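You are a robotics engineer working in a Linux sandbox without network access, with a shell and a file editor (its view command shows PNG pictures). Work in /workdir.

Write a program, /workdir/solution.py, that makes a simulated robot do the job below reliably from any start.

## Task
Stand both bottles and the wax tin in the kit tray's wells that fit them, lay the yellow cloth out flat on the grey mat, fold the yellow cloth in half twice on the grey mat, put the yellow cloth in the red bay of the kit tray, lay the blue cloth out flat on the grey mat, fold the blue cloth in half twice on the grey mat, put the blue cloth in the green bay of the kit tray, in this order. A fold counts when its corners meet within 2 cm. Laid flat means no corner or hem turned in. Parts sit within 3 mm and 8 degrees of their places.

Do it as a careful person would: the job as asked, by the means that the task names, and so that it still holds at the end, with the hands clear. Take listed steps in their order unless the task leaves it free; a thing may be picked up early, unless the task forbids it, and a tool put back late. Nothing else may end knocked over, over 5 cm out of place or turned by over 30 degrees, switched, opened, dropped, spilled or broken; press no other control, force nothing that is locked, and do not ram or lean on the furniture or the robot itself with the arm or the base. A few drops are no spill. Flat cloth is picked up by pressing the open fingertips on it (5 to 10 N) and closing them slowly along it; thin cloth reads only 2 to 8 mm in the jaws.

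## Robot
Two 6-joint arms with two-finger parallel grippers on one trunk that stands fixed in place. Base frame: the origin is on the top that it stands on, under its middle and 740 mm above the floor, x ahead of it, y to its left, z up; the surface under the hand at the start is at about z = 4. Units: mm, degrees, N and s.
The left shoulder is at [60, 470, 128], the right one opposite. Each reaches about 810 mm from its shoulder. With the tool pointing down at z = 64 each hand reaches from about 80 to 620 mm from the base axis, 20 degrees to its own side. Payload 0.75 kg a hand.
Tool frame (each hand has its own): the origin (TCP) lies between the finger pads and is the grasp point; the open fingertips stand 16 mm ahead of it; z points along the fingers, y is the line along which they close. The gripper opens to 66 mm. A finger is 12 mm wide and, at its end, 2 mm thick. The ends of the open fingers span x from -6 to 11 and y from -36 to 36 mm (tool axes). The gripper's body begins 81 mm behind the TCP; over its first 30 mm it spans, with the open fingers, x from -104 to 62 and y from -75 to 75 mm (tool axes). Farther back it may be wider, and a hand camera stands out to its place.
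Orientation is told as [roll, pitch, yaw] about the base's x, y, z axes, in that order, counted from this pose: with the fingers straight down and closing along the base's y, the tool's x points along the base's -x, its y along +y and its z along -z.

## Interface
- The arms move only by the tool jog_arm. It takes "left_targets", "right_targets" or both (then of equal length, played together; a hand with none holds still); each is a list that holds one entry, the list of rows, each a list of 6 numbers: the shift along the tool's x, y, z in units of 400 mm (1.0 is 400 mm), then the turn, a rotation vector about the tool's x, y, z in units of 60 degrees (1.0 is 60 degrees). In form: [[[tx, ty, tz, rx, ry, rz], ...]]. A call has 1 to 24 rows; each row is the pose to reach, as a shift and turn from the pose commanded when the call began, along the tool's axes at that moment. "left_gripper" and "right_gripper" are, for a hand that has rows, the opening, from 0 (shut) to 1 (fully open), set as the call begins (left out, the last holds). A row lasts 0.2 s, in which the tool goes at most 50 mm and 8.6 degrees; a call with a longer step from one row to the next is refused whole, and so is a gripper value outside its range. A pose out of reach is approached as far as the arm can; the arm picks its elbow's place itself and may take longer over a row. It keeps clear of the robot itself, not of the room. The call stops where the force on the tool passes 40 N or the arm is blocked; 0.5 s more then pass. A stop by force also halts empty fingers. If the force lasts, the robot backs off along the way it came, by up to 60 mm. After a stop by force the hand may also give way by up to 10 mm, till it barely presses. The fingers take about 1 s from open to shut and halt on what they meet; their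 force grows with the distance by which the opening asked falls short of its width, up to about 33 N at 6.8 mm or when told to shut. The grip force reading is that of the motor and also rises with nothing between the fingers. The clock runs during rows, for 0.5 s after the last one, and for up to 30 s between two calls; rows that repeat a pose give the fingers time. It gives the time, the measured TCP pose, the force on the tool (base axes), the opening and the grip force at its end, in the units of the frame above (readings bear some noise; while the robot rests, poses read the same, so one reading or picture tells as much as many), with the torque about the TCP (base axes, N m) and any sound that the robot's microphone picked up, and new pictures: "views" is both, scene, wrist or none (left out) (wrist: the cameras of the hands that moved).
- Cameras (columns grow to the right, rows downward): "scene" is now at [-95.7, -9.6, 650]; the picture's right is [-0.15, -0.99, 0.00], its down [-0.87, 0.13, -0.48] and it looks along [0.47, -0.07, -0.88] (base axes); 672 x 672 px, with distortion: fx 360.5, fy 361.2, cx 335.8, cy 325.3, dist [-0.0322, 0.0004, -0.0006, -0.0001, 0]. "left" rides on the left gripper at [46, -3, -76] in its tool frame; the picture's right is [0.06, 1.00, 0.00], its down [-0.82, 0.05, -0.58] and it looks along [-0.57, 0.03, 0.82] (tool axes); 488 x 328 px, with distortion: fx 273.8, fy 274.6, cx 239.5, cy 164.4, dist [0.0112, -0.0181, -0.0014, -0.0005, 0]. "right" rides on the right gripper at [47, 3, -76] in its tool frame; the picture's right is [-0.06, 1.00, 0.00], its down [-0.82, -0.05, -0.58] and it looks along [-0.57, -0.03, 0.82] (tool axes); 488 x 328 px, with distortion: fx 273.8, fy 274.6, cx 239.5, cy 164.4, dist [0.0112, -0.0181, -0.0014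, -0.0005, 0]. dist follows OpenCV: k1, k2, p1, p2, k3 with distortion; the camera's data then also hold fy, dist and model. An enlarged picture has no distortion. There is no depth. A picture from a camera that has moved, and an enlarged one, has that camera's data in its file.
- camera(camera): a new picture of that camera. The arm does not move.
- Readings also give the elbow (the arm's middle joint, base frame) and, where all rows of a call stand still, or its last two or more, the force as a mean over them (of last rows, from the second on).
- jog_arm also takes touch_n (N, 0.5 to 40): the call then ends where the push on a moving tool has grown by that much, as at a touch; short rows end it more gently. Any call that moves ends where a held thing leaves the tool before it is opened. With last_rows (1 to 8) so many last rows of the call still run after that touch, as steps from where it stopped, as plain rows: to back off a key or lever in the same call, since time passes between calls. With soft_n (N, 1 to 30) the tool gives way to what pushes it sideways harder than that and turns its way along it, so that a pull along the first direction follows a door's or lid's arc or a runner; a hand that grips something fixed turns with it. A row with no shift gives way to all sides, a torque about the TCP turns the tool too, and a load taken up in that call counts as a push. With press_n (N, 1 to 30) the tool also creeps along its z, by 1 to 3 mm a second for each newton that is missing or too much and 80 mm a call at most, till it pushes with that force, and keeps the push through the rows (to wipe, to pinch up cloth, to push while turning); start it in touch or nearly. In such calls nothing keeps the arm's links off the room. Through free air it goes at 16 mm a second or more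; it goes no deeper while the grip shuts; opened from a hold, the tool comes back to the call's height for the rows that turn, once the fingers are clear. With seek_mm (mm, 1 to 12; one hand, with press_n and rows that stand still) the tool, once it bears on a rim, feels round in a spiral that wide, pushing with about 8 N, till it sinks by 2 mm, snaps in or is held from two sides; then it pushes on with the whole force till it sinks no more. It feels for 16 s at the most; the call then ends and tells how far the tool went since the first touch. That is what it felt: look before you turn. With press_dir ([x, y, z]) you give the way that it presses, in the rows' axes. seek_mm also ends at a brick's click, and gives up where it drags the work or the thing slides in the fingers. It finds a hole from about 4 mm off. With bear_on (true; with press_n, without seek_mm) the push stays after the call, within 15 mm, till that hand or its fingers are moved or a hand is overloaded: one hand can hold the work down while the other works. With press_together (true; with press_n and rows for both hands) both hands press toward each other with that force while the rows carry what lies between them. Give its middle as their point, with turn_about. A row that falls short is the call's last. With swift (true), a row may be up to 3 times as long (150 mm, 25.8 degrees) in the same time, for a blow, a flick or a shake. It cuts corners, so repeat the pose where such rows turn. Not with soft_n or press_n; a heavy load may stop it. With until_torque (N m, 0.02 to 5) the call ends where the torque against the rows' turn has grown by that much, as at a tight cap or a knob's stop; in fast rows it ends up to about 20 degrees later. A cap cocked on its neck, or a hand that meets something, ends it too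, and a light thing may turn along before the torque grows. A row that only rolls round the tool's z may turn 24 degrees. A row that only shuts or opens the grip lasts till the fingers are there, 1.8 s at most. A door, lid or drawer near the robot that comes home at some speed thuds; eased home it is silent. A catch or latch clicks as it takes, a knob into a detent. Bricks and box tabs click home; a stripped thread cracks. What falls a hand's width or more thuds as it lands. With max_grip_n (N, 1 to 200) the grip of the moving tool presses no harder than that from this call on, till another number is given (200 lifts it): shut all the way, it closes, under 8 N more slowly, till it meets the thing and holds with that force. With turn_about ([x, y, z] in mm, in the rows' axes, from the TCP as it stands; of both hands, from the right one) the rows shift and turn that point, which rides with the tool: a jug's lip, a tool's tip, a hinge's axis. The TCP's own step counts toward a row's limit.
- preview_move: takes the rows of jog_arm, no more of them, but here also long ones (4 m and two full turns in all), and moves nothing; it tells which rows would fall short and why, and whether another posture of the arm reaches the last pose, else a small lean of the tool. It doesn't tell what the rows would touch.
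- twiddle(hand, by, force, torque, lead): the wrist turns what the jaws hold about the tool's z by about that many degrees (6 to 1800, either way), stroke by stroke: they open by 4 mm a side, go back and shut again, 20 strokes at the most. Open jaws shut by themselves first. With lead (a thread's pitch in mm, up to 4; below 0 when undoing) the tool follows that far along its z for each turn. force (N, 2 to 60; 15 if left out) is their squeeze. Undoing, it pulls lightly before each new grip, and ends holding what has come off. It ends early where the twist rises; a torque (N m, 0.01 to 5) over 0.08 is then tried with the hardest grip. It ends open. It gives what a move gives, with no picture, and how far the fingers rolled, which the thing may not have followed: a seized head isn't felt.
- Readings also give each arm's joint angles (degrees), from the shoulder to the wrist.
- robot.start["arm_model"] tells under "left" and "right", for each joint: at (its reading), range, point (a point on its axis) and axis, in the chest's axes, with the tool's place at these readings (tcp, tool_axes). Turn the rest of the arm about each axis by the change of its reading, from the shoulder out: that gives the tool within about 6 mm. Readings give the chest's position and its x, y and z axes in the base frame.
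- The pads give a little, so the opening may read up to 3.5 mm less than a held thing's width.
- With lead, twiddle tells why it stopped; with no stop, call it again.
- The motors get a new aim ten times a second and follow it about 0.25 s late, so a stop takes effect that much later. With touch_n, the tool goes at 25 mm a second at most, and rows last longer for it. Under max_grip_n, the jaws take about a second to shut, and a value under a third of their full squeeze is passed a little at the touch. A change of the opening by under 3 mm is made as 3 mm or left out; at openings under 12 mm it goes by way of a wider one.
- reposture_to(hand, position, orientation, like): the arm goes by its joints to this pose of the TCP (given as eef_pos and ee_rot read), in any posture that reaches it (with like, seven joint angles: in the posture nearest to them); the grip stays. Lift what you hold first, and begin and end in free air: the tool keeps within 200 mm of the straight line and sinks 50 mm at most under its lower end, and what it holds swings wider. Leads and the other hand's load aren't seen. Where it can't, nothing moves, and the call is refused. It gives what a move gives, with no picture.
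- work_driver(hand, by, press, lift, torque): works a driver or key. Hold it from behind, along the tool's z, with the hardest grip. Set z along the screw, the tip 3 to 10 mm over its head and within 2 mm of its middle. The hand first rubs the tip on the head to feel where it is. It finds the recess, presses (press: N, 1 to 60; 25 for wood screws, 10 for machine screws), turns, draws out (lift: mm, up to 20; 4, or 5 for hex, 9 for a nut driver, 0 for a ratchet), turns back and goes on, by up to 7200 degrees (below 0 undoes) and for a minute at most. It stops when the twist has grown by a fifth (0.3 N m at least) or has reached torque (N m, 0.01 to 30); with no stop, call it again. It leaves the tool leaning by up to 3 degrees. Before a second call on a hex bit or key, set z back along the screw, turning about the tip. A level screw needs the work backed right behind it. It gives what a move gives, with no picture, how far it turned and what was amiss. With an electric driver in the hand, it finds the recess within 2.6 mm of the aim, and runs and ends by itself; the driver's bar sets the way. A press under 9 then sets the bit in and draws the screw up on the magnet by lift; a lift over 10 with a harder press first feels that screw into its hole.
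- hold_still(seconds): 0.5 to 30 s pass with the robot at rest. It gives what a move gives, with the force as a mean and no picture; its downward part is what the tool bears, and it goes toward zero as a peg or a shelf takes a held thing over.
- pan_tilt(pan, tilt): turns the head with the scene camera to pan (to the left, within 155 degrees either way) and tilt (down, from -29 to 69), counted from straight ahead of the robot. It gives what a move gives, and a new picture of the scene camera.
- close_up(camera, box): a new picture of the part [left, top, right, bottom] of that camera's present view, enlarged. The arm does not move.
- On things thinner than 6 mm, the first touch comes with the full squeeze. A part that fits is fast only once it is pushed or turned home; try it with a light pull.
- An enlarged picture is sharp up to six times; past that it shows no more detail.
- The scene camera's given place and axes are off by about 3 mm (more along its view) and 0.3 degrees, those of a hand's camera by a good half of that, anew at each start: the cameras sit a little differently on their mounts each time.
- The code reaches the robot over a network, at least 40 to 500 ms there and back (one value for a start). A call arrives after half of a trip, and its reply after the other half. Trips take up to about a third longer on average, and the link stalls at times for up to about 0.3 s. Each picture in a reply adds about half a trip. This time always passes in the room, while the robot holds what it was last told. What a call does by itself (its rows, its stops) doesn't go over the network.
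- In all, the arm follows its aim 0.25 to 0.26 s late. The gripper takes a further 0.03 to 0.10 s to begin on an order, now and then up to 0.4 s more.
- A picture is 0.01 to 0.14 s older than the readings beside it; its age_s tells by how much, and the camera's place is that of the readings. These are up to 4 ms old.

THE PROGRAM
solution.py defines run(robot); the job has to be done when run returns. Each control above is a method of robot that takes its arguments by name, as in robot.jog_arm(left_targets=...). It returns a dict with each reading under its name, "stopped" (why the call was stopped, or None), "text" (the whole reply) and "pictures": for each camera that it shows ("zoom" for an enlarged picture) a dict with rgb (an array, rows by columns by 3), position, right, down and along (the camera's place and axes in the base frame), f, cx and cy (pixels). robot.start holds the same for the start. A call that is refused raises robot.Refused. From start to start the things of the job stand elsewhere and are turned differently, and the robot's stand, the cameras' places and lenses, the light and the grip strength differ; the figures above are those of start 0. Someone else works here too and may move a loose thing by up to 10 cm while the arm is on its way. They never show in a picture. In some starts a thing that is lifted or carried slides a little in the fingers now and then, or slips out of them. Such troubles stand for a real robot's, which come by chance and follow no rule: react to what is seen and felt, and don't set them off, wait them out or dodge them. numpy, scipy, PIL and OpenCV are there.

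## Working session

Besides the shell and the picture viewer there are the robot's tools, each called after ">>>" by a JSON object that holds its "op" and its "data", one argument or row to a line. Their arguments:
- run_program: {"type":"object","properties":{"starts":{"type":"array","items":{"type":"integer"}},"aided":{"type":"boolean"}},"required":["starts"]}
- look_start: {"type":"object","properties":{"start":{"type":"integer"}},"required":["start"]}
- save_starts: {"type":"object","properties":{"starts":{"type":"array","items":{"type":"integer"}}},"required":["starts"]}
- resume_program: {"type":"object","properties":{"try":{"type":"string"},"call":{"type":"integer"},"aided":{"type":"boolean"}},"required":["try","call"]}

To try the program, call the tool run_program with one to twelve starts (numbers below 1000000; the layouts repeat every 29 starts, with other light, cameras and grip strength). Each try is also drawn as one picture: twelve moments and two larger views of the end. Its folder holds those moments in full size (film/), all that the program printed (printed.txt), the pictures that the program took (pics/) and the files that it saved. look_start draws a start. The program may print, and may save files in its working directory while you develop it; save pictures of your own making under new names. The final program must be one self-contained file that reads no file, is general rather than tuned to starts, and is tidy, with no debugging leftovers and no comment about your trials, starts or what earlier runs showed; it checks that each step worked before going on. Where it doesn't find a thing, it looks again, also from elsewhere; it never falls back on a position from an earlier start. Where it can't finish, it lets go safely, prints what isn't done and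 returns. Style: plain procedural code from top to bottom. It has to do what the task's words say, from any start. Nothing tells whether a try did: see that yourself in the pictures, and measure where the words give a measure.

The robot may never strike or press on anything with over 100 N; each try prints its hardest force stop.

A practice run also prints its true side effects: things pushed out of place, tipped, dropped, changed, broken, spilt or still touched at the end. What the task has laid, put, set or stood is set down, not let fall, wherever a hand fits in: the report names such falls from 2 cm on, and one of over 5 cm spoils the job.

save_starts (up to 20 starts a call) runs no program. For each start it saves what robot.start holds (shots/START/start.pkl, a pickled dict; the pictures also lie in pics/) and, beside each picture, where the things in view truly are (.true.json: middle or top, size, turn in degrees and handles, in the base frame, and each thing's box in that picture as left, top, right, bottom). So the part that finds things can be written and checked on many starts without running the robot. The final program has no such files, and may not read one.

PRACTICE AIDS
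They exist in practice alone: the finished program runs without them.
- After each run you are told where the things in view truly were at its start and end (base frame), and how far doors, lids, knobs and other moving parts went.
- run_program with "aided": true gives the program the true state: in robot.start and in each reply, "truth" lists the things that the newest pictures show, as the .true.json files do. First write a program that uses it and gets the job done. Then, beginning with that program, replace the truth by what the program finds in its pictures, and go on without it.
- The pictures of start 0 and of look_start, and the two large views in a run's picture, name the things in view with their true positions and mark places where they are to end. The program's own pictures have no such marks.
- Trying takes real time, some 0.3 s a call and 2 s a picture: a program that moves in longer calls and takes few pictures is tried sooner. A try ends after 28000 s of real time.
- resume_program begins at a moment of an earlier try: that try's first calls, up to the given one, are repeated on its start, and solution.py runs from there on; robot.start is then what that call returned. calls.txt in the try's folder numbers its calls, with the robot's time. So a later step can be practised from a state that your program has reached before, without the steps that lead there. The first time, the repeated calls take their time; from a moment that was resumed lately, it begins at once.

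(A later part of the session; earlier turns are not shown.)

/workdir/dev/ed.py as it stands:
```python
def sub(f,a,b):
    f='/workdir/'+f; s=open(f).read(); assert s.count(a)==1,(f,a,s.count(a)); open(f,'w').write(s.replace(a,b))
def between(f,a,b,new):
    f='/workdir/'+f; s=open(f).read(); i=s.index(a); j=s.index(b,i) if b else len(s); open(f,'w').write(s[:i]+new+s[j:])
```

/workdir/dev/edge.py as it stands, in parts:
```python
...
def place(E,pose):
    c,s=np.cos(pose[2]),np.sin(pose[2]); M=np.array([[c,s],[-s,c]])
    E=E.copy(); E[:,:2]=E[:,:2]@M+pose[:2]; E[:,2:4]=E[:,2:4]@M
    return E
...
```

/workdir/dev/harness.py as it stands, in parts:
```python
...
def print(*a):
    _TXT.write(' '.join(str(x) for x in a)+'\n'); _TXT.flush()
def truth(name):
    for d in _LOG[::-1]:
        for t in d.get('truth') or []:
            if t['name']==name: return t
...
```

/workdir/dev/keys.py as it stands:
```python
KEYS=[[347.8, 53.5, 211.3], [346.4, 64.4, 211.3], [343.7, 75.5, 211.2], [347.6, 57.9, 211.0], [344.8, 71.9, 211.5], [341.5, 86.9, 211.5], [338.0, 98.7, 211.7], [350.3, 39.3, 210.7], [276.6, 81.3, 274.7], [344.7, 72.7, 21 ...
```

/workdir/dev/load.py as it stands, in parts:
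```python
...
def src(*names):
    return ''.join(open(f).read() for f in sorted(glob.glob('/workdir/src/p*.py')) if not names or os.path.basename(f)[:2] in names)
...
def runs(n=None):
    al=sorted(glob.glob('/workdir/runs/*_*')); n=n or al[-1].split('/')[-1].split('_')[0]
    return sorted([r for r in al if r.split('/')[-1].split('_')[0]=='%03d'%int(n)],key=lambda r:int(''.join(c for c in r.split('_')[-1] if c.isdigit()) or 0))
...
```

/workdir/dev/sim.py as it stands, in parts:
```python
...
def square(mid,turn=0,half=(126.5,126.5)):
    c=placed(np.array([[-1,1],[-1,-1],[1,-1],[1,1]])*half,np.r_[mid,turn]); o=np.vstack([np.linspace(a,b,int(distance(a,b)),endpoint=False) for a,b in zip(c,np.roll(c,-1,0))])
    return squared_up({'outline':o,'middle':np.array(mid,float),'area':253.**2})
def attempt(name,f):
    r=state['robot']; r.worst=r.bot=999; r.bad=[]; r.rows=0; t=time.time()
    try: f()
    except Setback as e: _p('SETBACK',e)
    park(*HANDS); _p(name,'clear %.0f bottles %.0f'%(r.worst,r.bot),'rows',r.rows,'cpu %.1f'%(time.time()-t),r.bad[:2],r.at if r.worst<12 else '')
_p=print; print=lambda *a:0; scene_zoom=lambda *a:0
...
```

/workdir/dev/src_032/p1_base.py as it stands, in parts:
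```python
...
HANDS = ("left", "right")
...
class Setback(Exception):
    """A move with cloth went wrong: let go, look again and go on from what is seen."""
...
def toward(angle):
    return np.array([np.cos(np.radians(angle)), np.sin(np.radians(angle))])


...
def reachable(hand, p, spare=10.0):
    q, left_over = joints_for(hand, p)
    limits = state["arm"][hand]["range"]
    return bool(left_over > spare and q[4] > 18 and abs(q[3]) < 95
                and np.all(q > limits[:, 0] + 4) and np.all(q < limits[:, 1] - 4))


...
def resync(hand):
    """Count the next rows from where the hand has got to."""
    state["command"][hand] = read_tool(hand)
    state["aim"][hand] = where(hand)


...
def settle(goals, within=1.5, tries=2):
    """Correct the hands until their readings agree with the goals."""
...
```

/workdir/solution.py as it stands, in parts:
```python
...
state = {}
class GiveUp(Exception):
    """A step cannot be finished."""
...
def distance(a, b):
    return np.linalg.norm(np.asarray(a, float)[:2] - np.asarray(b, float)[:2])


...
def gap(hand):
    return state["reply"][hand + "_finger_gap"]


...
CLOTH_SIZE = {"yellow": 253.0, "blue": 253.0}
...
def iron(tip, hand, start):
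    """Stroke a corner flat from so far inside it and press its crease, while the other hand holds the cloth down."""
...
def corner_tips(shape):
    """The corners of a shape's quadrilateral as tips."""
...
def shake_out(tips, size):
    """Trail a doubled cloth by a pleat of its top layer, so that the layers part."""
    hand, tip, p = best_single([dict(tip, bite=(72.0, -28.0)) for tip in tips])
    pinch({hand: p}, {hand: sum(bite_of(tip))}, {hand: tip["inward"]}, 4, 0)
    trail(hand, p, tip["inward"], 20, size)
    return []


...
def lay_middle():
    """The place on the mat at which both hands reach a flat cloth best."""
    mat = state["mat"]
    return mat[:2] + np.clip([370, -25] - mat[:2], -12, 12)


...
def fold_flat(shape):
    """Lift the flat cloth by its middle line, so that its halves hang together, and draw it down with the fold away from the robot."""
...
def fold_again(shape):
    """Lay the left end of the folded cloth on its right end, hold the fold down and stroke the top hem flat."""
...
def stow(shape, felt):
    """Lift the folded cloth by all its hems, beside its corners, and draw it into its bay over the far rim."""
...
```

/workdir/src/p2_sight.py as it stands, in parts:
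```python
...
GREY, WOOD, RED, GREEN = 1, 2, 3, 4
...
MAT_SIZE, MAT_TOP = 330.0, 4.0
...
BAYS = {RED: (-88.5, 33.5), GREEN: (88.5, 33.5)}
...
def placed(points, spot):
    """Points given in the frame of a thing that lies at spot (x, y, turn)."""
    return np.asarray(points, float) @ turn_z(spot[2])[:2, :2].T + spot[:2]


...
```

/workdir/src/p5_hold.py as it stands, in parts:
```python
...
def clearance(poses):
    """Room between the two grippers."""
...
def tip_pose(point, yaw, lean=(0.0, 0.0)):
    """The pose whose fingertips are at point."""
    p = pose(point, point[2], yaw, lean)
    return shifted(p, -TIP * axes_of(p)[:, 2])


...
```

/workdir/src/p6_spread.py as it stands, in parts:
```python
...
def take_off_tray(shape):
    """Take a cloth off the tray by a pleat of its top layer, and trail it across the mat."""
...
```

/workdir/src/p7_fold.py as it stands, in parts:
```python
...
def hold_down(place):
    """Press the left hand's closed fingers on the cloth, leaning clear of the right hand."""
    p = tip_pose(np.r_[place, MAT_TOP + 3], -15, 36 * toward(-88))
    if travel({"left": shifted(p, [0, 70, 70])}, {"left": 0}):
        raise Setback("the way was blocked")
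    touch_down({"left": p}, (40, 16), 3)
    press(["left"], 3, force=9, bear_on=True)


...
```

```bash
cd /workdir; for f in sim.py sim2.py sim3.py s3.py s4.py gd.py gf.py v2.py tb.py sp2.py load.py; do echo "=== $f"; cat dev/$f; done; ls runs | tail -30
```

```text
=== sim.py
# dry run of planning functions on a logged state
import sys; sys.path.insert(0,'/workdir/dev')
from load import *
exec(open('/workdir/solution.py').read().split('# ======== dev harness')[0])
L=log(runs(20)[int(sys.argv[1])]); i=[i for i,d in enumerate(L) if 'do_cloth' in d['stack']][0]
state.update(pickle.loads(L[i-1]['state'])); state['reply']=[d for d in L[:i] if d['what']=='jog_arm'][-1]
import time
BOT=[((110,-89),19,116),((0,-89),14.5,91),((-110,-89),30,42)]
class R:
    rows=0
    def jog_arm(s,**kw):
        r=dict(state['reply'],stopped=None,text='')
        for h in HANDS:
            if h+'_targets' in kw:
                rows=np.array([[0]*6]+kw[h+'_targets'][0]); st=np.linalg.norm(np.diff(rows[:,:3],axis=0),axis=1).max()*400
                rot=Rotation.from_rotvec(rows[:,3:]*60,degrees=True); tu=np.degrees((rot[:-1].inv()*rot[1:]).magnitude()).max()
                assert st<50 and tu<8.6,(st,tu)
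                p,a=state['command'][h]; r[h+'_eef_pos']=p+a@rows[-1,:3]*400; r[h+'_ee_rot']=Rotation.from_matrix(a@rot[-1].as_matrix()@FINGERS_DOWN).as_euler('xyz',degrees=True); r[h+'_finger_gap']=2.1; r[h+'_gripper_force']=30; r[h+'_joint angles']=np.insert(inverse(h,r[h+'_eef_pos'],a@rot[-1].as_matrix())[0],2,0)
                n=len(rows)-1
        old=state['reply']; state['reply']=r; P={h:where(h) for h in HANDS}; state['reply']=old; s.rows+=n
        s.worst=min(s.worst,clearance(P)); s.at=[f.name for f in __import__('traceback').extract_stack()][-5:-1] if s.worst==clearance(P) else getattr(s,'at',0); s.bad+=[(h,P[h].round(),joints_for(h,P[h])[0][3:].round(),round(joints_for(h,P[h])[1])) for h in HANDS if not reachable(h,P[h],0)]
        pts=HAND_POINTS@axes_of(P['right']).T+P['right'][:3]
        for w,rad,top in BOT:
            q=placed(w,state['tray']); s.bot=min(s.bot,np.hypot(np.maximum(np.linalg.norm(pts[:,:2]-q,axis=1)-rad,0),np.maximum(pts[:,2]-top,0)).min())
        return r
state['robot']=R(); held_state=lambda:0
def square(mid,turn=0,half=(126.5,126.5)):
    c=placed(np.array([[-1,1],[-1,-1],[1,-1],[1,1]])*half,np.r_[mid,turn]); o=np.vstack([np.linspace(a,b,int(distance(a,b)),endpoint=False) for a,b in zip(c,np.roll(c,-1,0))])
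    return squared_up({'outline':o,'middle':np.array(mid,float),'area':253.**2})
def attempt(name,f):
    r=state['robot']; r.worst=r.bot=999; r.bad=[]; r.rows=0; t=time.time()
    try: f()
    except Setback as e: _p('SETBACK',e)
    park(*HANDS); _p(name,'clear %.0f bottles %.0f'%(r.worst,r.bot),'rows',r.rows,'cpu %.1f'%(time.time()-t),r.bad[:2],r.at if r.worst<12 else '')
_p=print; print=lambda *a:0; scene_zoom=lambda *a:0
if __name__=='__main__':
  for h in HANDS: resync(h)
  m=lay_middle(); _p(state['mat'])
  watch=lambda t,d:0; note=lambda *a:0; state['colour']='yellow'
  exec(open('/workdir/dev/e25.py').read().split('def options')[1].split('def run')[0].join(['def options','']))
  x=max(state['mat'][0]-148,215)+63; y=max(state['mat'][1]-20,-70)
  for k in (2,3):
    OPTION.update(options(k,0)); _p(OPTION['hems'])
    attempt('fold1',lambda:fold_flat(square(m,5)))
    attempt('fold2',lambda:fold_again(square([x,y],2,(63,126))))
    pk=square([x,y-63],2,(63,63))
    for felt in (RED,GREEN): attempt('stow',lambda:stow(pk,felt))
=== sim2.py
import sys; sys.path.insert(0,'/workdir/dev')
exec(open('/workdir/dev/sim.py').read().split("if __name__")[0])
for h in HANDS: resync(h)
exec(open('/workdir/dev/e23.py').read().split('def options')[1].split('def run')[0].join(['def options','']))
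OPTION.update(options(0,0)); state['colour']='yellow'; m=lay_middle(); _p(state['mat'])
pull_taut=lambda:192
_u=unpleat
def unpleat(p,o): _p('    downs',[x.round().tolist() for x in p.values()]); _u(p,o)
for turn in (3,25):
  sh=square(m,turn); T=corner_tips(sh)
  for a,b in ((0,1),(3,2)):
    pl=best_pair(sh,[T[a],T[b]],253.); _p(turn,a,b,pl and (round(pl['merit'],2),pl['way'],[p[3:].round().tolist() for p in pl['poses'].values()]))
    if pl: attempt('lay',lambda:stretch_and_lay(pl,253.))
sh['tips']=T
for k in range(4): attempt('draw',lambda:draw_out(dict(sh,tips=T[k:k+1]),253.))
=== sim3.py
# dry run of planning functions on a logged state
import sys; sys.path.insert(0,'/workdir/dev')
from load import *
exec(open('/workdir/solution.py').read().split('# ======== dev harness')[0])
L=log(runs(20)[int(sys.argv[1])]); i=[i for i,d in enumerate(L) if 'do_cloth' in d['stack']][0]
state.update(pickle.loads(L[i-1]['state'])); state['reply']=[d for d in L[:i] if d['what']=='jog_arm'][-1]
import time
BOT=[((110,-89),19,116),((0,-89),14.5,91),((-110,-89),30,42)]
class R:
    rows=0
    def jog_arm(s,**kw):
        r=dict(state['reply'],stopped=None,text='')
        for h in HANDS:
            if h+'_targets' in kw:
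                rows=np.array([[0]*6]+kw[h+'_targets'][0]); st=np.linalg.norm(np.diff(rows[:,:3],axis=0),axis=1).max()*400
                rot=Rotation.from_rotvec(rows[:,3:]*60,degrees=True); tu=np.degrees((rot[:-1].inv()*rot[1:]).magnitude()).max()
                assert st<50 and tu<8.6,(st,tu)
                p,a=state['command'][h]; r[h+'_eef_pos']=p+a@rows[-1,:3]*400; r[h+'_ee_rot']=Rotation.from_matrix(a@rot[-1].as_matrix()@FINGERS_DOWN).as_euler('xyz',degrees=True); r[h+'_finger_gap']=2.1; r[h+'_gripper_force']=30; r[h+'_joint angles']=np.insert(inverse(h,r[h+'_eef_pos'],a@rot[-1].as_matrix())[0],2,0)
                n=len(rows)-1
        old=state['reply']; state['reply']=r; P={h:where(h) for h in HANDS}; state['reply']=old; s.rows+=n
        s.worst=min(s.worst,clearance(P)); s.at=[f.name for f in __import__('traceback').extract_stack()][-5:-1] if s.worst==clearance(P) else getattr(s,'at',0); s.bad+=[(h,P[h].round(),joints_for(h,P[h])[0][3:].round(),round(joints_for(h,P[h])[1])) for h in HANDS if not reachable(h,P[h],0)]
        pts=HAND_POINTS@axes_of(P['right']).T+P['right'][:3]
        for w,rad,top in BOT:
            q=placed(w,state['tray']); s.bot=min(s.bot,np.hypot(np.maximum(np.linalg.norm(pts[:,:2]-q,axis=1)-rad,0),np.maximum(pts[:,2]-top,0)).min())
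        return r
state['robot']=R(); held_state=lambda:0
def square(mid,turn=0,half=(126.5,126.5)):
    c=placed(np.array([[-1,1],[-1,-1],[1,-1],[1,1]])*half,np.r_[mid,turn]); o=np.vstack([np.linspace(a,b,int(distance(a,b)),endpoint=False) for a,b in zip(c,np.roll(c,-1,0))])
    return squared_up({'outline':o,'middle':np.array(mid,float),'area':253.**2})
def attempt(name,f):
    r=state['robot']; r.worst=r.bot=999; r.bad=[]; r.rows=0; t=time.time()
    try: f()
    except Setback as e: _p('SETBACK',e)
    park(*HANDS); _p(name,'clear %.0f bottles %.0f'%(r.worst,r.bot),'rows',r.rows,'cpu %.1f'%(time.time()-t),r.bad[:2],r.at if r.worst<12 else '')
_p=print; print=lambda *a:0; scene_zoom=lambda *a:0
if __name__=='__main__':
  for h in HANDS: resync(h)
  m=lay_middle(); _p(state['mat'])
  watch=lambda t,d:0; note=lambda *a:0; state['colour']='yellow'
  exec(open('/workdir/dev/e25.py').read().split('def options')[1].split('def run')[0].join(['def options','']))
  x=max(state['mat'][0]-148,215)+63; y=max(state['mat'][1]-20,-70)
  OPTION.update(options(3,0)); _p(state['arm']['left']['range'][5]); attempt('fold1',lambda:fold_flat(square(m,5)))
  for yaw in (45,15,-15,-200):
    for d in (-105,-85,-65):
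      OPTION['hold']=(yaw,36*toward(d)); attempt(f'fold2 {yaw} {d}',lambda:fold_again(square([x,y],2,(63,126))))
=== s3.py
import re,sys,glob,numpy as np
run=sys.argv[1]; keys=sys.argv[2].split(','); rows=[]
for d in sorted(glob.glob(f'runs/{run}_start*'),key=lambda s:int(s.split('start')[1])):
    ph=''
    for l in open(d+'/log.txt'):
        l=l.strip()
        if l.startswith('CASE'):
            o=dict(x.split('=') for x in l.split()[3:]); rows.append([' '.join(k[:2]+o[k] for k in keys),l.split()[1]+l.split()[2][0]]); ph=''
        elif l in('FOLD1','FOLD2','STOW'): ph=l
        elif l.startswith(('OWN','WATCH')):
            t=l.split()[1]; c=np.array(eval(re.search(r'\[\[.*\]\]',l).group(0)))[:,:2]; far=round(np.linalg.norm(c[:,None]-c,axis=2).max())
            if t=='flat': rows[-1].append(re.search(r't=\d+',l).group(0))
            elif t=='one': rows[-1].append('one%d,%d'%(np.linalg.norm(c[0]-c[3]),np.linalg.norm(c[1]-c[2])))
            else: rows[-1].append(f'{t}{far}')
        elif l.startswith('PINCH') and ph in('FOLD2','STOW'): rows[-1].append('g'+re.search(r"'r', ([\d.]+)",l).group(1))
        elif l.startswith(('SETBACK','GIVEUP')) and (ph or 'GIVEUP' in l): rows[-1].append(l[:32])
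        elif 'STOP' in l and ph: rows[-1].append('STOP')
for r in sorted(rows): print(' '.join(r))
=== s4.py
import re,sys,glob,numpy as np
run=sys.argv[1]; rows=[]; want=sys.argv[2] if len(sys.argv)>2 else 'hems'
for d in sorted(glob.glob(f'runs/{run}_start*'),key=lambda s:int(s.split('start')[1])):
    for l in open(d+'/log.txt'):
        l=l.strip()
        if l.startswith('CASE'):
            o=dict(x.split('=') for x in l.split()[3:]); head=' '.join(k[:2]+o[k] for k in want.split(','))+' '+l.split()[1]+l.split()[2][0]; Z=o.get('hems','1')=='1'
        elif l.startswith('OWN'):
            t=l.split()[1]; c=np.array(eval(re.search(r'\[\[.*\]\]',l).group(0)))
            order=[1,2,3,0] if Z else [2,1,0,3]   # bottom to top
            f=lambda c:' '.join('%3d,%3d,%2d'%tuple(p) for p in c)
            if t=='flat': z=c[order,2]
            if t=='one': ref=c[order[0]]*[1,1,0]; e=c-ref; e[[0,3],1]-=253; rows.append([head,'z'+','.join(map(str,z)),f(e[order])])
            if t=='two': rows[-1].append(f((c-ref)[order]))
            if t=='bay' and Z: rows[-1].append(f(((c-c[order[0]]*[1,1,0])*[-1,-1,1])[order][1:]))
for r in sorted(rows): print(' |'.join(r))
=== gd.py
# gather (camera, colour, tag, true corners, state) for each OWN one/two/bay line
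import sys,re; sys.path.insert(0,'/workdir/dev')
from tips import *
out=[]
for n in sys.argv[1:]:
  for r in sorted(runs(n),key=lambda s:int(s.split('start')[-1])):
    L=log(r); lines=open(r+'/log.txt').read().split('\n'); z=None; k=0
    for l in lines:
        if l.startswith('#') and 'zoom:' in l and ('see_cloth' in l or 'see_stowed>scene_zoom' in l or 'see_stowed>cloth' in l): z=int(l.split()[0][1:])
        l=l.strip()
        if l.startswith('CASE'): k+=1
        if l.startswith('OWN') and l.split()[1] in('flat','one','two','bay'):
            tag=l.split()[1]
            if tag=='bay' and int(n)<29: continue
            cam,st=cam_of(L[z]); out.append({'id':f"{int(n)}.{r.split('start')[-1]}.{k}",'tag':tag,'cam':cam,'st':{a:b for a,b in st.items() if a!='reply'},'c':np.array(eval(re.search(r'\[\[.*\]\]',l).group(0)),float)})
pickle.dump(out,open('/tmp/gd.pkl','wb')); print({t:sum(o['tag']==t for o in out) for t in('flat','one','two','bay')})
=== gf.py
import sys; sys.path.insert(0,'/workdir/dev')
from tips import *
np.set_printoptions(suppress=True,linewidth=170)
D=pickle.load(open('/tmp/gd.pkl','rb')); tag=sys.argv[1]; rows=[]
def far(c,n=2): return max(np.linalg.norm((a-b)[:n]) for a in c for b in c)
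for o in D:
    if o['tag']!=tag: continue
    state.update(o['st']); col=state['colour']
    if tag=='bay':
        bay=np.r_[placed(BAYS[RED if col=='yellow' else GREEN],state['tray']),state['tray'][2]]; region=square_of(bay,np.array(BAY_SIZE)+50,TRAY_TOP); sh=cloth_shape(o['cam'],col,TRAY_FLOOR+6,region)
    else: sh=cloth_shape(o['cam'],col,MAT_TOP+(5 if tag=='two' else 3),free_table())
    sh=squared_up(sh); c=o['c']; e=far(c) if tag!='one' else max(distance(c[0],c[3]),distance(c[1],c[2]))
    box=sorted(cv2.minAreaRect(sh['outline'].astype(np.float32))[1]); hull=cv2.contourArea(cv2.convexHull(sh['outline'].astype(np.float32)))
    rows.append((round(e),o['id'],round(sh['area']/1000,1),np.round(box).astype(int).tolist(),round(sh['area']/hull,3),sh['sides'].round().astype(int).tolist(),sh['missing'].round().astype(int).tolist(),round(sh['ragged'])))
for r in sorted(rows): print(*[str(x).replace(' ','') for x in r])
=== v2.py
import sys; sys.path.insert(0,'/workdir/dev')
from tips import *
# v2.py run tag cols size start:nth ... : raw zooms (contrast raised) that go with the nth 'OWN tag' line
n,tag,cols,S=sys.argv[1],sys.argv[2],int(sys.argv[3]),int(sys.argv[4]); ims=[]
for a in sys.argv[5:]:
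    s,nth=a.split(':'); r=[r for r in runs(n) if r.split('start')[-1]==s][0]; L=log(r)
    lines=open(r+'/log.txt').read().split('\n')
    for tg in tag.split(','):
        hits=[int([x for x in lines[:k] if x.startswith('#') and 'zoom:' in x][-1].split()[0][1:]) for k,l in enumerate(lines) if l.strip().startswith('OWN '+tg)]
        i=hits[int(nth)]; cam,st=cam_of(L[i]); state.update(st); t=true_of(L,i,st['colour']+' cloth')
        c=np.array(t['own_corners'])+st['shift']; c=c[st['order']] if 'order' in st else c
        q=project(cam,np.array(t['corners'])[:,:2].tolist() and np.insert(np.array(t['corners'])[:,:2]+st['shift'][:2],2,10,1)); m=q.mean(0); h=np.abs(q-m).max()*1.15
        M=np.array([[S/2/h,0,S/2-m[0]*S/2/h],[0,S/2/h,S/2-m[1]*S/2/h]]); im=cv2.warpAffine(cam['rgb'],M,(S,S),flags=cv2.INTER_CUBIC)
        g=cv2.GaussianBlur(im.astype(np.float32),(0,0),0.9); ref=np.median(g[S//3:2*S//3,S//3:2*S//3].mean(2)); im=np.clip(175*(g/ref)**2.2,0,255).astype(np.uint8)
        for k,p in enumerate(project(cam,c)): cv2.circle(im,tuple((M@[*p,1]).astype(int)),3,[(255,0,0),(0,160,0),(0,0,0),(255,0,255)][k],-1)
        ims.append(label(im,a+' '+tg))
show(ims,cols)
=== tb.py
import re,sys,glob,numpy as np
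for run in sys.argv[1:]:
    out=[]
    for d in sorted(glob.glob(f'runs/{run}_start*'),key=lambda s:int(s.split('start')[1])):
        two=None; head=''
        try: lines=open(d+'/log.txt').readlines()
        except: continue
        for l in lines:
            l=l.strip()
            if l.startswith('CASE'): two=None; o=dict(x.split('=') for x in l.split()[3:] if '=' in x); head=o.get('way','')
            if l.startswith('OWN'):
                m=re.search(r'\[\[.*\]\]',l)
                if not m: continue
                t=l.split()[1]; c=np.array(eval(m.group(0)))[:,:2]; far=round(np.linalg.norm(c[:,None]-c,axis=2).max())
                if t=='two': two=far; out.append(f'{head}{far}')
                if t=='bay' and two is not None: out[-1]+=f'>{far}'
    print(run,' '.join(out))
=== sp2.py
import sys; sys.path.insert(0,'/workdir/dev')
from tips import *
for r in runs(sys.argv[1]):
    L=log(r); out=[]; last=''; k=0
    for d in L:
        w=[x for x in ('iron','slide','stretch_and_lay','draw_out','shake_out','fold_flat','fold_again','stow','take_back','let_go') if x in d['stack']]
        w={'iron':'i','slide':'s','stretch_and_lay':'L','draw_out':'D','shake_out':'H','fold_flat':'[1','fold_again':'2','stow':'S]','take_back':'T','let_go':'!'}[w[0]] if w else ''
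        if 'zoom' in d['pictures'] and ('see_cloth' in d['stack'] or 'see_stowed' in d['stack'][-2:]): k+=1
        if w and w!=last: out.append(w+('(%d)'%(k-1) if w=='[1' else ''))
        if w or 'see_cloth' in d['stack']: last=w
    print(r.split('start')[-1],''.join(out))
=== load.py
import pickle,glob,os,sys,numpy as np,cv2
np.set_printoptions(linewidth=200,suppress=True,precision=2)
def src(*names):
    return ''.join(open(f).read() for f in sorted(glob.glob('/workdir/src/p*.py')) if not names or os.path.basename(f)[:2] in names)
from mont import mont
def show(ims,cols,name='a',scale=1):
    im=mont(ims,cols)
    if scale!=1: im=cv2.resize(im,None,fx=scale,fy=scale,interpolation=cv2.INTER_AREA)
    cv2.imwrite(f'/workdir/view/{name}.png',im[...,::-1])
def runs(n=None):
    al=sorted(glob.glob('/workdir/runs/*_*')); n=n or al[-1].split('/')[-1].split('_')[0]
    return sorted([r for r in al if r.split('/')[-1].split('_')[0]=='%03d'%int(n)],key=lambda r:int(''.join(c for c in r.split('_')[-1] if c.isdigit()) or 0))
def log(run):
    L=pickle.load(open(run+'/log.pkl','rb'))
    files={c:sorted(glob.glob(f'{run}/pics/*_{c}.png'),key=lambda f:int(os.path.basename(f).split('_')[0])) for c in('scene','left','right','zoom')}
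    for d in L:
        for c,p in d['pictures'].items(): p['file']=files[c][p['n']] if p['n']<len(files[c]) else None
    return L
def pic(d,c=None):
    p=d['pictures'][c] if c else next(iter(d['pictures'].values()))
    return dict(p,rgb=cv2.imread(p['file'])[...,::-1].copy())
def label(im,t):
    im=np.ascontiguousarray(im).copy(); cv2.putText(im,str(t),(4,16),0,0.55,(0,0,0),3); cv2.putText(im,str(t),(4,16),0,0.55,(0,255,0),1); return im
030_start10
030_start11
030_start2
030_start3
030_start4
030_start5
030_start6
030_start7
030_start8
030_start9
031_start0
031_start1
031_start11
031_start2
031_start4
031_start5
031_start7
031_start9
032_start12
032_start13
032_start14
032_start15
032_start16
032_start17
032_start18
032_start19
032_start20
032_start21
032_start22
032_start23
```

```bash
cd /workdir; cat > dev/e26.py <<'EOF'
LIMIT=1400
OPTION={}
def own(colour): return np.array(truth(colour+' cloth')['own_corners'])+state['shift']
def feats(shape): return 'none' if not shape else 'area %.2f %s %s rag %.0f'%(shape['area']/CLOTH_SIZE**2,shape['sides'].round(),shape['missing'].round(),shape['ragged'])
def note(tag,colour):
    if not truth(colour+' cloth'): return
    c=own(colour)[state['order']]; d=lambda i,j,n=3:round(float(np.linalg.norm((c[i]-c[j])[:n])))
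    far=[max(d(i,j,n) for i in range(4) for j in range(i)) for n in (2,3)]
    print('   OWN',tag,c.round().astype(int).tolist(),'t=%d'%state['reply']['time'],{'flat':'','one':[d(0,3,2),d(1,2,2)]}.get(tag,far))
def wrapped(f):
    g=globals()[f.__name__[1:]]; globals()[f.__name__[1:]]=lambda *a,**k:f(g,*a,**k)
@wrapped
def _survey(g):
    g(); t=truth('grey mat')
    if t: state['shift']=np.r_[state['mat'][:2]-t['top'][:2],0]
@wrapped
def _find_cloth(g,colour):
    if state['reply']['time']>LIMIT: raise GiveUp('time')
    shape=g(colour); t=truth(colour+' cloth')
    print('   SEEN',colour,feats(shape),'|',t and (t['lies_open'],t['top_z'],own(colour)[:,2].round().tolist())); return shape
@wrapped
def _spread(g,colour,doubled):
    state['colour']=colour; state['n']=state.get('n',0)+1; OPTION.update(options(state['k'],state['n']))
    print('   CASE',state['k'],colour,' '.join(f'{a}={b}'.replace(' ','') for a,b in OPTION.items()))
    shape=g(colour,doubled)
    if truth(colour+' cloth'):
        c=own(colour); state['order']=[int(np.argmin([distance(p,q) for p in c])) for q in shape['corners']]; note('flat',colour)
    return shape
@wrapped
def _fold_flat(g,*a): print('   FOLD1'); g(*a)
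@wrapped
def _fold_again(g,*a): print('   FOLD2'); g(*a)
@wrapped
def _stow(g,*a): print('   STOW'); g(*a)
@wrapped
def _pinch(g,poses,*a):
    try: g(poses,*a)
    finally: print('   PINCH',[(h[0],gap(h)) for h in poses])
@wrapped
def _neat(g,shape,sides,leeway):
    ok=g(shape,sides,leeway); tag='bay' if np.ndim(sides)==0 else 'one' if max(sides)>200 else 'two'
    if leeway!=1.7: note(tag,state['colour'])
    print('   NEAT',tag,ok,feats(shape)); return ok
@wrapped
def _let_go(g):
    print('   SETBACK',_sys.exc_info()[1]); g()
@wrapped
def _off_wells(g):
    off=g(); print('   OFF',{k:round(float(v),1) for k,v in off.items()},'t=%d'%state['reply']['time']); return off
@wrapped
def _run(g,robot):
    state_k=which(robot); w=globals()['wake']
    def wake2(r): w(r); state['k']=state_k
    globals()['wake']=wake2; g(robot)
def which(robot):
    key=[round(v,1) for v in robot.start['left_eef_pos']]
    return KEYS.index(key) if key in KEYS else int(abs(key[1])*10)%97
def options(k,n):
    fade=(k+n)%2
    return {'fade':fade,'short':10,'shift':(7,11)[fade]}
EOF
cat > dev/build.sh <<'EOF'
#!/bin/bash
# build.sh [dev files]  -> solution.py with harness
cd /workdir
cat src/p*.py "$@" dev/harness.py > solution.py
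python3 -m py_compile solution.py && rm -rf __pycache__; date
python3 dev/check.py x
EOF
dev/build.sh dev/keys.py dev/e26.py; cat dev/tips.py | head -30
```

```text
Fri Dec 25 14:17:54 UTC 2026
undefined: set()
unused: ['settle', '_survey', '_find_cloth', '_spread', '_fold_flat', '_fold_again', '_stow', '_pinch', '_neat', '_let_go', '_off_wells', '_run', 'tell'] []
import sys; sys.path.insert(0,'/workdir/dev')
from load import *
exec(src())
def cam_of(d):
    st=pickle.loads(d['state']); return nudged(pic(d),st['scene error']),st
def true_of(L,i,name):
    for d in L[i::-1]:
        for t in d.get('truth') or []:
            if t['name']==name: return t
def draw(cam,sh,t,shift,z=3):
    im=cam['rgb'].copy()
    px=lambda p:tuple(int(v) for v in project(cam,np.r_[p[:2],z if len(p)<3 else p[2]]))
    if t:
        for k,c in enumerate(t['own_corners']): cv2.circle(im,px(np.array(c)+shift),5,(255,0,255),-1)
    if sh:
        for tp in sh['tips']:
            cv2.line(im,px(tp['place']),px(tp['place']-12*tp['inward']),(255,0,0),2); q=px(tp['place']-22*tp['inward'])
            cv2.putText(im,'%d'%(100*tp['clean']),(q[0]-12,q[1]+8),0,0.8,(0,0,0),4);cv2.putText(im,'%d'%(100*tp['clean']),(q[0]-12,q[1]+8),0,0.8,(255,255,255),2)
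    return im
if __name__=='__main__':
    ims=[]
    for n in (9,10):
      for r in runs(n):
        L=log(r)
        zs=[i for i,d in enumerate(L) if 'zoom' in d['pictures']][2:]
        for i in zs[:1]+zs[-1:]:
            cam,st=cam_of(L[i]); shift=np.r_[st['mat'][:2]-true_of(L,i,'grey mat')['top'][:2],0]
            col=max(('yellow','blue'),key=lambda c:cloth_mask(cam,c).sum())
            sh=cloth_shape(cam,col,3); ims.append(label(draw(cam,sh,true_of(L,i,col+' cloth'),shift),f'{r[-8:]} {i} {sh["area"]:.0f}'))
    show(ims[:15],5,scale=0.5)
```

```bash
cd /workdir; python3 - <<'EOF'
import sys; sys.path.insert(0,'/workdir/dev')
from ed import *
between('src/p1_base.py','\n\ndef settle(','\n\n\n' if False else None,'') if False else None
s=open('/workdir/src/p1_base.py').read(); print(s[-700:])
EOF
grep -n "def settle" src/*.py
```

```text
est_pose(hand)})


def wake(robot):
    start = robot.start
    state.clear()
    state.update(robot=robot, reply=start, command={}, aim={}, arm={hand: arm_from_model(start, hand) for hand in HANDS})
    state["mount"] = {hand: hand_view(hand, start["pictures"][hand])["mount"] for hand in HANDS}
    for hand in HANDS:
        resync(hand)


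def settle(goals, within=1.5, tries=2):
    """Correct the hands until their readings agree with the goals."""
    for _ in range(tries):
        off = {hand: goal for hand, goal in goals.items() if np.linalg.norm((goal - where(hand))[:3]) > within}
        if not off:
            return
        for hand in off:
            resync(hand)
        move(off)

src/p1_base.py:323:def settle(goals, within=1.5, tries=2):
```

```bash
cd /workdir; python3 - <<'EOF'
import sys; sys.path.insert(0,'/workdir/dev')
from ed import *
between('src/p1_base.py','\n\ndef settle(',None,'')
s=open('dev/sim.py').read()
s=s[:s.index("if __name__")].replace("exec(open('/workdir/solution.py').read().split('# ======== dev harness')[0])","exec(src()); OPTION={'fade':0,'short':10,'shift':7}")
s=s.replace("runs(20)[int(sys.argv[1])]","runs(20)[0]")
s+='''if __name__=='__main__':
  for mat in ((395,-10),(345,-60),(395,-60),(345,-10),(295,-10)):
    state['mat']=np.r_[mat,0.]; state['tray']=np.r_[np.add(mat,[10,-320]),0.]
    for h in HANDS: resync(h)
    m=lay_middle(); _p(state['mat'])
    x=max(state['mat'][0]-148,215)+63; y=max(state['mat'][1]-20,-70)
    attempt('fold1',lambda:fold_flat(square(m,5)))
    for fade in (0,1):
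      OPTION['fade']=fade
      attempt('fold2',lambda:fold_again(square([x,y],2,(63,126)),0))
    pk=square([x,y-63],2,(63,63))
    for felt in (RED,GREEN):
      attempt('stow',lambda:stow(pk,felt,0))
      attempt('back',lambda:take_off_tray(square(placed(BAYS[felt],state['tray']),0,(63,63))))
    attempt('shake',lambda:shake_out(corner_tips(pk)[2:3]))
    attempt('shake',lambda:shake_out(corner_tips(square([x,y],2,(63,126)))[2:3]))
    for k in range(4): attempt('iron',lambda:iron(corner_tips(square(m,3))[k],'left' if k in(0,3) else 'right',60))
'''
open('dev/sim.py','w').write(s)
EOF
tail -c 300 src/p1_base.py | cat -A | tail -3; head -c 200 src/p2_sight.py | cat -A | head -4; python3 dev/sim.py 2>&1 | cut -c1-220
```

```text
    state["mount"] = {hand: hand_view(hand, start["pictures"][hand])["mount"] for hand in HANDS}$
    for hand in HANDS:$
        resync(hand)$
$
$
# ---------------------------------------------------------------- cameras$
$
[395. -10.   0.]
fold1 clear 60 bottles 148 rows 104 cpu 0.5 [('left', array([233.,  81.,  30.,  77.,  21.,   0.]), array([-28.,  51., 171.]), 194), ('left', array([224.,  83.,  28.,  78.,  21.,  -0.]), array([-28.,  51., 173.]), 198)] 
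fold2 clear 0 bottles 119 rows 138 cpu 0.4 [('right', array([ 328., -161.,   29.,    2.,   19.,   20.]), array([ 1., 17., 44.]), 280)] ['touch_down', 'descend', 'move', 'follow']
fold2 clear 19 bottles 118 rows 137 cpu 0.5 [] 
stow clear 418 bottles 74 rows 127 cpu 0.3 [] 
back clear 175 bottles 55 rows 99 cpu 0.2 [] 
stow clear 418 bottles 68 rows 126 cpu 0.2 [] 
back clear 175 bottles 34 rows 103 cpu 0.2 [] 
shake clear 176 bottles 119 rows 119 cpu 0.5 [] 
shake clear 176 bottles 119 rows 119 cpu 0.6 [] 
iron clear 70 bottles 209 rows 75 cpu 0.4 [] 
iron clear 70 bottles 158 rows 75 cpu 0.4 [] 
iron clear 70 bottles 166 rows 73 cpu 0.4 [] 
iron clear 70 bottles 199 rows 73 cpu 0.5 [] 
[345. -60.   0.]
fold1 clear 60 bottles 153 rows 104 cpu 0.6 [('left', array([193.,  49.,  28.,  78.,  17.,   0.]), array([-22.,  55., 171.]), 168)] 
fold2 clear 18 bottles 126 rows 137 cpu 0.4 [] 
fold2 clear 18 bottles 126 rows 137 cpu 0.4 [] 
stow clear 458 bottles 74 rows 127 cpu 0.3 [] 
back clear 174 bottles 56 rows 97 cpu 0.2 [] 
stow clear 458 bottles 68 rows 126 cpu 0.3 [] 
back clear 174 bottles 33 rows 101 cpu 0.2 [] 
shake clear 176 bottles 111 rows 119 cpu 0.5 [] 
shake clear 176 bottles 111 rows 119 cpu 0.5 [] 
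iron clear 70 bottles 179 rows 75 cpu 0.3 [] 
iron clear 70 bottles 179 rows 75 cpu 0.4 [] 
iron clear 70 bottles 179 rows 73 cpu 0.5 [] 
iron clear 70 bottles 179 rows 73 cpu 0.4 [] 
[395. -60.   0.]
fold1 clear 60 bottles 161 rows 104 cpu 0.5 [('left', array([224.,  49.,  28.,  77.,  21.,  -0.]), array([-27.,  54., 172.]), 166), ('right', array([ 223., -189.,   28.,  -78.,   25.,   -0.]), array([-32.,  42., 172.]), 
fold2 clear 18 bottles 127 rows 136 cpu 0.5 [] 
fold2 clear 18 bottles 127 rows 136 cpu 0.4 [] 
stow clear 458 bottles 74 rows 127 cpu 0.3 [] 
back clear 174 bottles 56 rows 100 cpu 0.3 [] 
stow clear 458 bottles 68 rows 126 cpu 0.4 [] 
back clear 174 bottles 34 rows 105 cpu 0.4 [] 
shake clear 175 bottles 111 rows 121 cpu 0.7 [] 
shake clear 175 bottles 111 rows 121 cpu 0.8 [] 
iron clear 70 bottles 205 rows 75 cpu 0.6 [] 
iron clear 70 bottles 180 rows 75 cpu 0.6 [] 
iron clear 70 bottles 190 rows 73 cpu 0.6 [] 
iron clear 70 bottles 205 rows 73 cpu 0.6 [] 
[345. -10.   0.]
fold1 clear 60 bottles 140 rows 103 cpu 0.7 [('left', array([193.,  83.,  28.,  78.,  18.,  -0.]), array([-23.,  52., 172.]), 201)] 
fold2 clear 7 bottles 119 rows 136 cpu 0.7 [] ['touch_down', 'descend', 'move', 'follow']
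fold2 clear 18 bottles 116 rows 135 cpu 0.5 [] 
stow clear 418 bottles 74 rows 127 cpu 0.2 [] 
back clear 174 bottles 56 rows 97 cpu 0.2 [] 
stow clear 418 bottles 68 rows 126 cpu 0.3 [] 
back clear 174 bottles 33 rows 102 cpu 0.3 [] 
shake clear 176 bottles 117 rows 120 cpu 0.6 [] 
shake clear 176 bottles 117 rows 120 cpu 0.5 [] 
iron clear 70 bottles 183 rows 75 cpu 0.4 [] 
iron clear 70 bottles 156 rows 75 cpu 0.4 [] 
iron clear 70 bottles 168 rows 73 cpu 0.4 [] 
iron clear 70 bottles 183 rows 73 cpu 0.4 [] 
[295. -10.   0.]
fold1 clear 60 bottles 128 rows 107 cpu 0.5 [('left', array([193.,  83.,  28.,  78.,  18.,  -0.]), array([-23.,  52., 172.]), 201)] 
fold2 clear 7 bottles 117 rows 136 cpu 0.4 [] ['touch_down', 'descend', 'move', 'follow']
fold2 clear 18 bottles 115 rows 135 cpu 0.4 [] 
stow clear 418 bottles 74 rows 126 cpu 0.2 [] 
back clear 174 bottles 56 rows 96 cpu 0.2 [] 
stow clear 418 bottles 68 rows 126 cpu 0.2 [] 
back clear 174 bottles 33 rows 97 cpu 0.2 [] 
shake clear 176 bottles 115 rows 124 cpu 0.4 [] 
shake clear 176 bottles 115 rows 124 cpu 0.4 [] 
iron clear 70 bottles 166 rows 75 cpu 0.3 [] 
iron clear 70 bottles 156 rows 75 cpu 0.3 [] 
iron clear 70 bottles 166 rows 73 cpu 0.3 [] 
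iron clear 70 bottles 166 rows 73 cpu 0.4 [] 
```

```bash
cd /workdir; python3 - <<'EOF'
import sys; sys.path.insert(0,'/workdir/dev')
from ed import *
sub('src/p7_fold.py','''    p = tip_pose(np.r_[place, MAT_TOP + 3], -15, 36 * toward(-88))
''','''    ways = [tip_pose(np.r_[place, MAT_TOP + 3], -15, lean * toward(-88)) for lean in (36, 40, 44, 48)]
    p = max(ways, key=lambda p: min(clearance({"left": p, "right": state["aim"]["right"]}), 16))
''')
sub('dev/sim.py',"    attempt('fold1'","    if len(sys.argv)<2: attempt('fold1'")
sub('dev/sim.py',"    pk=square","    if len(sys.argv)>1: continue\n    pk=square")
EOF
python3 dev/sim.py x 2>&1 | cut -c1-220; grep -h "hold_down" runs/032_start13/log.txt | head -12 | cut -c1-200; grep -h "WATCH" runs/032_start*/log.txt | cut -c1-80 | head -20
```

```text
[395. -10.   0.]
fold2 clear 0 bottles 119 rows 137 cpu 0.5 [('right', array([ 328., -161.,   29.,    2.,   19.,   20.]), array([ 1., 17., 44.]), 280)] ['touch_down', 'descend', 'move', 'follow']
fold2 clear 19 bottles 118 rows 137 cpu 0.4 [] 
[345. -60.   0.]
fold2 clear 18 bottles 126 rows 136 cpu 0.5 [] 
fold2 clear 18 bottles 126 rows 137 cpu 0.5 [] 
[395. -60.   0.]
fold2 clear 18 bottles 127 rows 136 cpu 0.4 [] 
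fold2 clear 18 bottles 127 rows 136 cpu 0.4 [] 
[345. -10.   0.]
fold2 clear 8 bottles 119 rows 136 cpu 0.5 [('left', array([243., -41.,  14., -15.,   1., -40.]), array([51., 17.,  7.]), 181), ('left', array([243., -41.,  14., -15.,   1., -40.]), array([51., 17.,  7.]), 181)] ['touch_
fold2 clear 18 bottles 116 rows 135 cpu 0.5 [] 
[295. -10.   0.]
fold2 clear 8 bottles 117 rows 137 cpu 0.5 [('left', array([243., -41.,  14., -15.,   1., -40.]), array([51., 17.,  7.]), 181), ('left', array([243., -41.,  14., -15.,   1., -40.]), array([51., 17.,  7.]), 181)] ['touch_
fold2 clear 18 bottles 115 rows 135 cpu 0.5 [] 
#278 attempt>fold_again>hold_down>travel  t=442.4 w=8 |l n12 [269.2  36.8  92.8 -15.7   1.  -36.3] F[-4.0, 7.7, 0.7] g0.0/20.5
#279 hold_down>touch_down>descend>move  t=443.4 w=3 |l n2 [281.2 -33.8  60.  -14.4   1.2 -36. ] F[-4.8, 8.6, 0.0] g0.0/20.7
#280 hold_down>touch_down>descend>move  t=444.3 w=3 |l n2 [278.9 -37.6  41.7 -14.9   1.7 -36.5] F[0.6, -1.5, 5.7] g0.0/19.6
#281 fold_again>hold_down>touch_down>move  t=445.7 w=4 |l n4 [275.  -36.9  21.1 -14.8   1.6 -36.8] F[0.6, 1.1, 9.4] g0.0/20.2
#282 hold_down>touch_down>press>stay  t=446.9 w=3 |l n3 [275.1 -36.8  21.  -14.4   1.6 -36.7] F[0.6, 0.7, 7.1] g0.0/19.7
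#283 hold_down>touch_down>press>stay  t=447.9 w=3 |l n2 [275.  -36.7  21.  -14.5   1.7 -36.8] F[1.4, 0.2, 7.5] g0.0/20.1
#284 fold_again>hold_down>press>stay  t=449.1 w=4 |l n3 [275.1 -37.8  21.1 -14.7   1.7 -37.1] F[1.0, 1.7, 11.5] g0.0/19.7
#470 attempt>fold_again>hold_down>travel  t=752.7 w=10 |l n14 [342.6  35.5  87.9  44.6  -9.7 -34.2] F[-7.1, 7.3, 0.3] g0.0/20.1
#471 hold_down>touch_down>descend>move  t=753.8 w=4 |l n2 [340.2 -39.6  59.2  45.2  -9.4 -35. ] F[-6.2, 8.3, 1.1] g0.0/20.4
#472 hold_down>touch_down>descend>move  t=754.7 w=3 |l n1 [345.5 -39.4  40.8  44.8  -8.9 -35.2] F[0.5, -0.8, 3.9] g0.0/19.8
#473 fold_again>hold_down>touch_down>move  t=756.1 w=5 |l n4 [343.  -37.2  20.8  45.4  -8.8 -35.7] F[0.3, -0.6, 7.4] g0.0/19.7
#474 hold_down>touch_down>press>stay  t=757.3 w=5 |l n3 [342.9 -37.2  20.7  45.4  -8.8 -35.7] F[-2.0, 2.5, 6.2] g0.0/19.3
   WATCH in 2.8 off [-0.1  0.   3.3] lean [25. -0.] [[275, -350, 10], [277, -344
   WATCH in 2.2 off [0.6 0.4 4.1] lean [25.  0.] [[287, -258, 23], [319, -206, 6
   WATCH in 2.3 off [0.9 0.4 1.6] lean [25.  0.] [[433, -334, 42], [460, -348, 1
   WATCH in 4.8 off [ 0.3 -1.3  4.1] lean [25. -0.] [[282, -339, 35], [285, -359
   WATCH in 3.4 off [0.1 2.2 3.7] lean [25.  0.] [[273, -225, 34], [279, -241, 1
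   WATCH in 2.8 off [0.5 1.8 3.5] lean [25.  0.] [[434, -349, 21], [544, -375, 6
   WATCH in 2.9 off [1.2 0.8 4.7] lean [25.  0.] [[446, -222, 43], [445, -241, 2
   WATCH in 2.5 off [-0.1  0.6  3.7] lean [25. -0.] [[303, -348, 6], [403, -254,
   WATCH in 2.8 off [1.3 0.6 5.1] lean [25. -0.] [[474, -234, 23], [456, -245, 3
   WATCH in 2.5 off [0.4 1.3 4.4] lean [25. -0.] [[294, -224, 19], [265, -260, 1
   WATCH in 2.3 off [-0.6  0.2  0.4] lean [25.  0.] [[457, -348, 13], [454, -336
   WATCH in 2.8 off [0.4 0.9 4.5] lean [25.  0.] [[285, -248, 43], [274, -246, 3
   WATCH in 3.8 off [0.8 1.1 3.9] lean [25. -0.] [[262, -353, 23], [285, -345, 1
   WATCH in 2.8 off [ 0.1 -0.2  3. ] lean [25. -0.] [[453, -235, 30], [444, -261
   WATCH in 3.6 off [0.6 0.7 4.3] lean [25.  0.] [[301, -234, 43], [280, -248, 1
   WATCH in 2.7 off [1.3 1.2 4.8] lean [25. -0.] [[295, -240, 43], [283, -255, 3
   WATCH in 2.0 off [1.2 0.4 4.6] lean [25.  0.] [[445, -348, 39], [462, -337, 1
```

```bash
cd /workdir; cat > /tmp/a.py <<'EOF'
import sys; sys.argv=['x']
exec(open('/workdir/dev/sim.py').read().split("if __name__")[0])
state['mat']=np.r_[395,-10,0.]
R_=np.array([328.,-111,29,2,19,20])
class Stop(Exception): pass
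def hold_down(place):
    r=state['aim']['right']; _p('right',r.round(),place.round())
    for yaw in (-45,-30,-15,0,15):
        _p(yaw,[(d,l,round(clearance({'left':(p:=tip_pose(np.r_[place,7],yaw,l*toward(d))),'right':r})),int(reachable('left',p,0))) for d in (-105,-88,-70,-55) for l in (36,42)])
    raise Setback('x')
for mat in ((395,-10),(345,-10)):
  state['mat']=np.r_[mat,0.]; state['tray']=np.r_[np.add(mat,[10,-320]),0.]
  for h in HANDS: resync(h)
  x=max(state['mat'][0]-148,215)+63; y=max(state['mat'][1]-20,-70)
  for fade in (0,1):
    OPTION['fade']=fade; attempt('f',lambda:fold_again(square([x,y],2,(63,126)),0))
EOF
python3 /tmp/a.py | cut -c1-200
```

```text
right [ 327. -117.   29.    2.   19.   20.] [276. -51.]
-45 [(-105, 36, 8, 1), (-105, 42, 17, 1), (-88, 36, 4, 1), (-88, 42, 14, 1), (-70, 36, 1, 0), (-70, 42, 13, 0), (-55, 36, 0, 1), (-55, 42, 9, 0)]
-30 [(-105, 36, 3, 1), (-105, 42, 12, 1), (-88, 36, 7, 1), (-88, 42, 16, 1), (-70, 36, 7, 0), (-70, 42, 13, 0), (-55, 36, 0, 1), (-55, 42, 6, 0)]
-15 [(-105, 36, 1, 1), (-105, 42, 9, 1), (-88, 36, 7, 1), (-88, 42, 16, 1), (-70, 36, 6, 0), (-70, 42, 15, 0), (-55, 36, 4, 1), (-55, 42, 9, 0)]
0 [(-105, 36, 6, 1), (-105, 42, 14, 1), (-88, 36, 9, 1), (-88, 42, 15, 1), (-70, 36, 10, 0), (-70, 42, 18, 0), (-55, 36, 6, 1), (-55, 42, 13, 0)]
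15 [(-105, 36, 7, 1), (-105, 42, 9, 1), (-88, 36, 10, 1), (-88, 42, 11, 1), (-70, 36, 8, 0), (-70, 42, 14, 0), (-55, 36, 1, 1), (-55, 42, 9, 0)]
SETBACK x
f clear 223 bottles 174 rows 71 cpu 0.3 [] 
right [ 332. -119.   29.    2.   -1.   28.] [276. -51.]
-45 [(-105, 36, 3, 1), (-105, 42, 16, 1), (-88, 36, 16, 1), (-88, 42, 30, 1), (-70, 36, 18, 0), (-70, 42, 34, 0), (-55, 36, 12, 1), (-55, 42, 25, 0)]
-30 [(-105, 36, 18, 1), (-105, 42, 23, 1), (-88, 36, 27, 1), (-88, 42, 34, 1), (-70, 36, 25, 0), (-70, 42, 35, 0), (-55, 36, 28, 1), (-55, 42, 36, 0)]
-15 [(-105, 36, 13, 1), (-105, 42, 21, 1), (-88, 36, 18, 1), (-88, 42, 27, 1), (-70, 36, 27, 0), (-70, 42, 31, 0), (-55, 36, 18, 1), (-55, 42, 31, 0)]
0 [(-105, 36, 18, 1), (-105, 42, 18, 1), (-88, 36, 21, 1), (-88, 42, 21, 1), (-70, 36, 21, 0), (-70, 42, 24, 0), (-55, 36, 23, 1), (-55, 42, 26, 0)]
15 [(-105, 36, 13, 1), (-105, 42, 14, 1), (-88, 36, 14, 1), (-88, 42, 15, 1), (-70, 36, 16, 0), (-70, 42, 17, 0), (-55, 36, 17, 1), (-55, 42, 19, 0)]
SETBACK x
f clear 223 bottles 157 rows 72 cpu 0.3 [] 
right [ 296. -118.   29.    2.   11.   24.] [244. -51.]
-45 [(-105, 36, 7, 1), (-105, 42, 17, 1), (-88, 36, 7, 1), (-88, 42, 22, 0), (-70, 36, 10, 0), (-70, 42, 26, 0), (-55, 36, 4, 1), (-55, 42, 18, 0)]
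-30 [(-105, 36, 7, 1), (-105, 42, 16, 1), (-88, 36, 15, 1), (-88, 42, 22, 0), (-70, 36, 16, 0), (-70, 42, 26, 0), (-55, 36, 6, 1), (-55, 42, 18, 0)]
-15 [(-105, 36, 5, 1), (-105, 42, 14, 1), (-88, 36, 11, 1), (-88, 42, 20, 0), (-70, 36, 12, 0), (-70, 42, 21, 0), (-55, 36, 11, 1), (-55, 42, 21, 0)]
0 [(-105, 36, 11, 1), (-105, 42, 15, 1), (-88, 36, 14, 1), (-88, 42, 17, 0), (-70, 36, 14, 0), (-70, 42, 20, 0), (-55, 36, 10, 1), (-55, 42, 19, 0)]
15 [(-105, 36, 9, 1), (-105, 42, 9, 1), (-88, 36, 10, 1), (-88, 42, 11, 0), (-70, 36, 12, 0), (-70, 42, 14, 0), (-55, 36, 12, 1), (-55, 42, 17, 0)]
SETBACK x
f clear 223 bottles 164 rows 72 cpu 0.3 [] 
right [ 299. -119.   29.    2.   -1.   28.] [244. -51.]
-45 [(-105, 36, 3, 1), (-105, 42, 16, 1), (-88, 36, 16, 1), (-88, 42, 30, 0), (-70, 36, 18, 0), (-70, 42, 34, 0), (-55, 36, 12, 1), (-55, 42, 25, 0)]
-30 [(-105, 36, 17, 1), (-105, 42, 23, 1), (-88, 36, 27, 1), (-88, 42, 33, 0), (-70, 36, 25, 0), (-70, 42, 34, 0), (-55, 36, 28, 1), (-55, 42, 35, 0)]
-15 [(-105, 36, 13, 1), (-105, 42, 21, 1), (-88, 36, 17, 1), (-88, 42, 26, 0), (-70, 36, 27, 0), (-70, 42, 30, 0), (-55, 36, 18, 1), (-55, 42, 31, 0)]
0 [(-105, 36, 17, 1), (-105, 42, 17, 1), (-88, 36, 19, 1), (-88, 42, 20, 0), (-70, 36, 20, 0), (-70, 42, 23, 0), (-55, 36, 22, 1), (-55, 42, 25, 0)]
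15 [(-105, 36, 13, 1), (-105, 42, 13, 1), (-88, 36, 13, 1), (-88, 42, 14, 0), (-70, 36, 14, 0), (-70, 42, 16, 0), (-55, 36, 16, 1), (-55, 42, 18, 0)]
SETBACK x
f clear 223 bottles 156 rows 71 cpu 0.2 [] 
```

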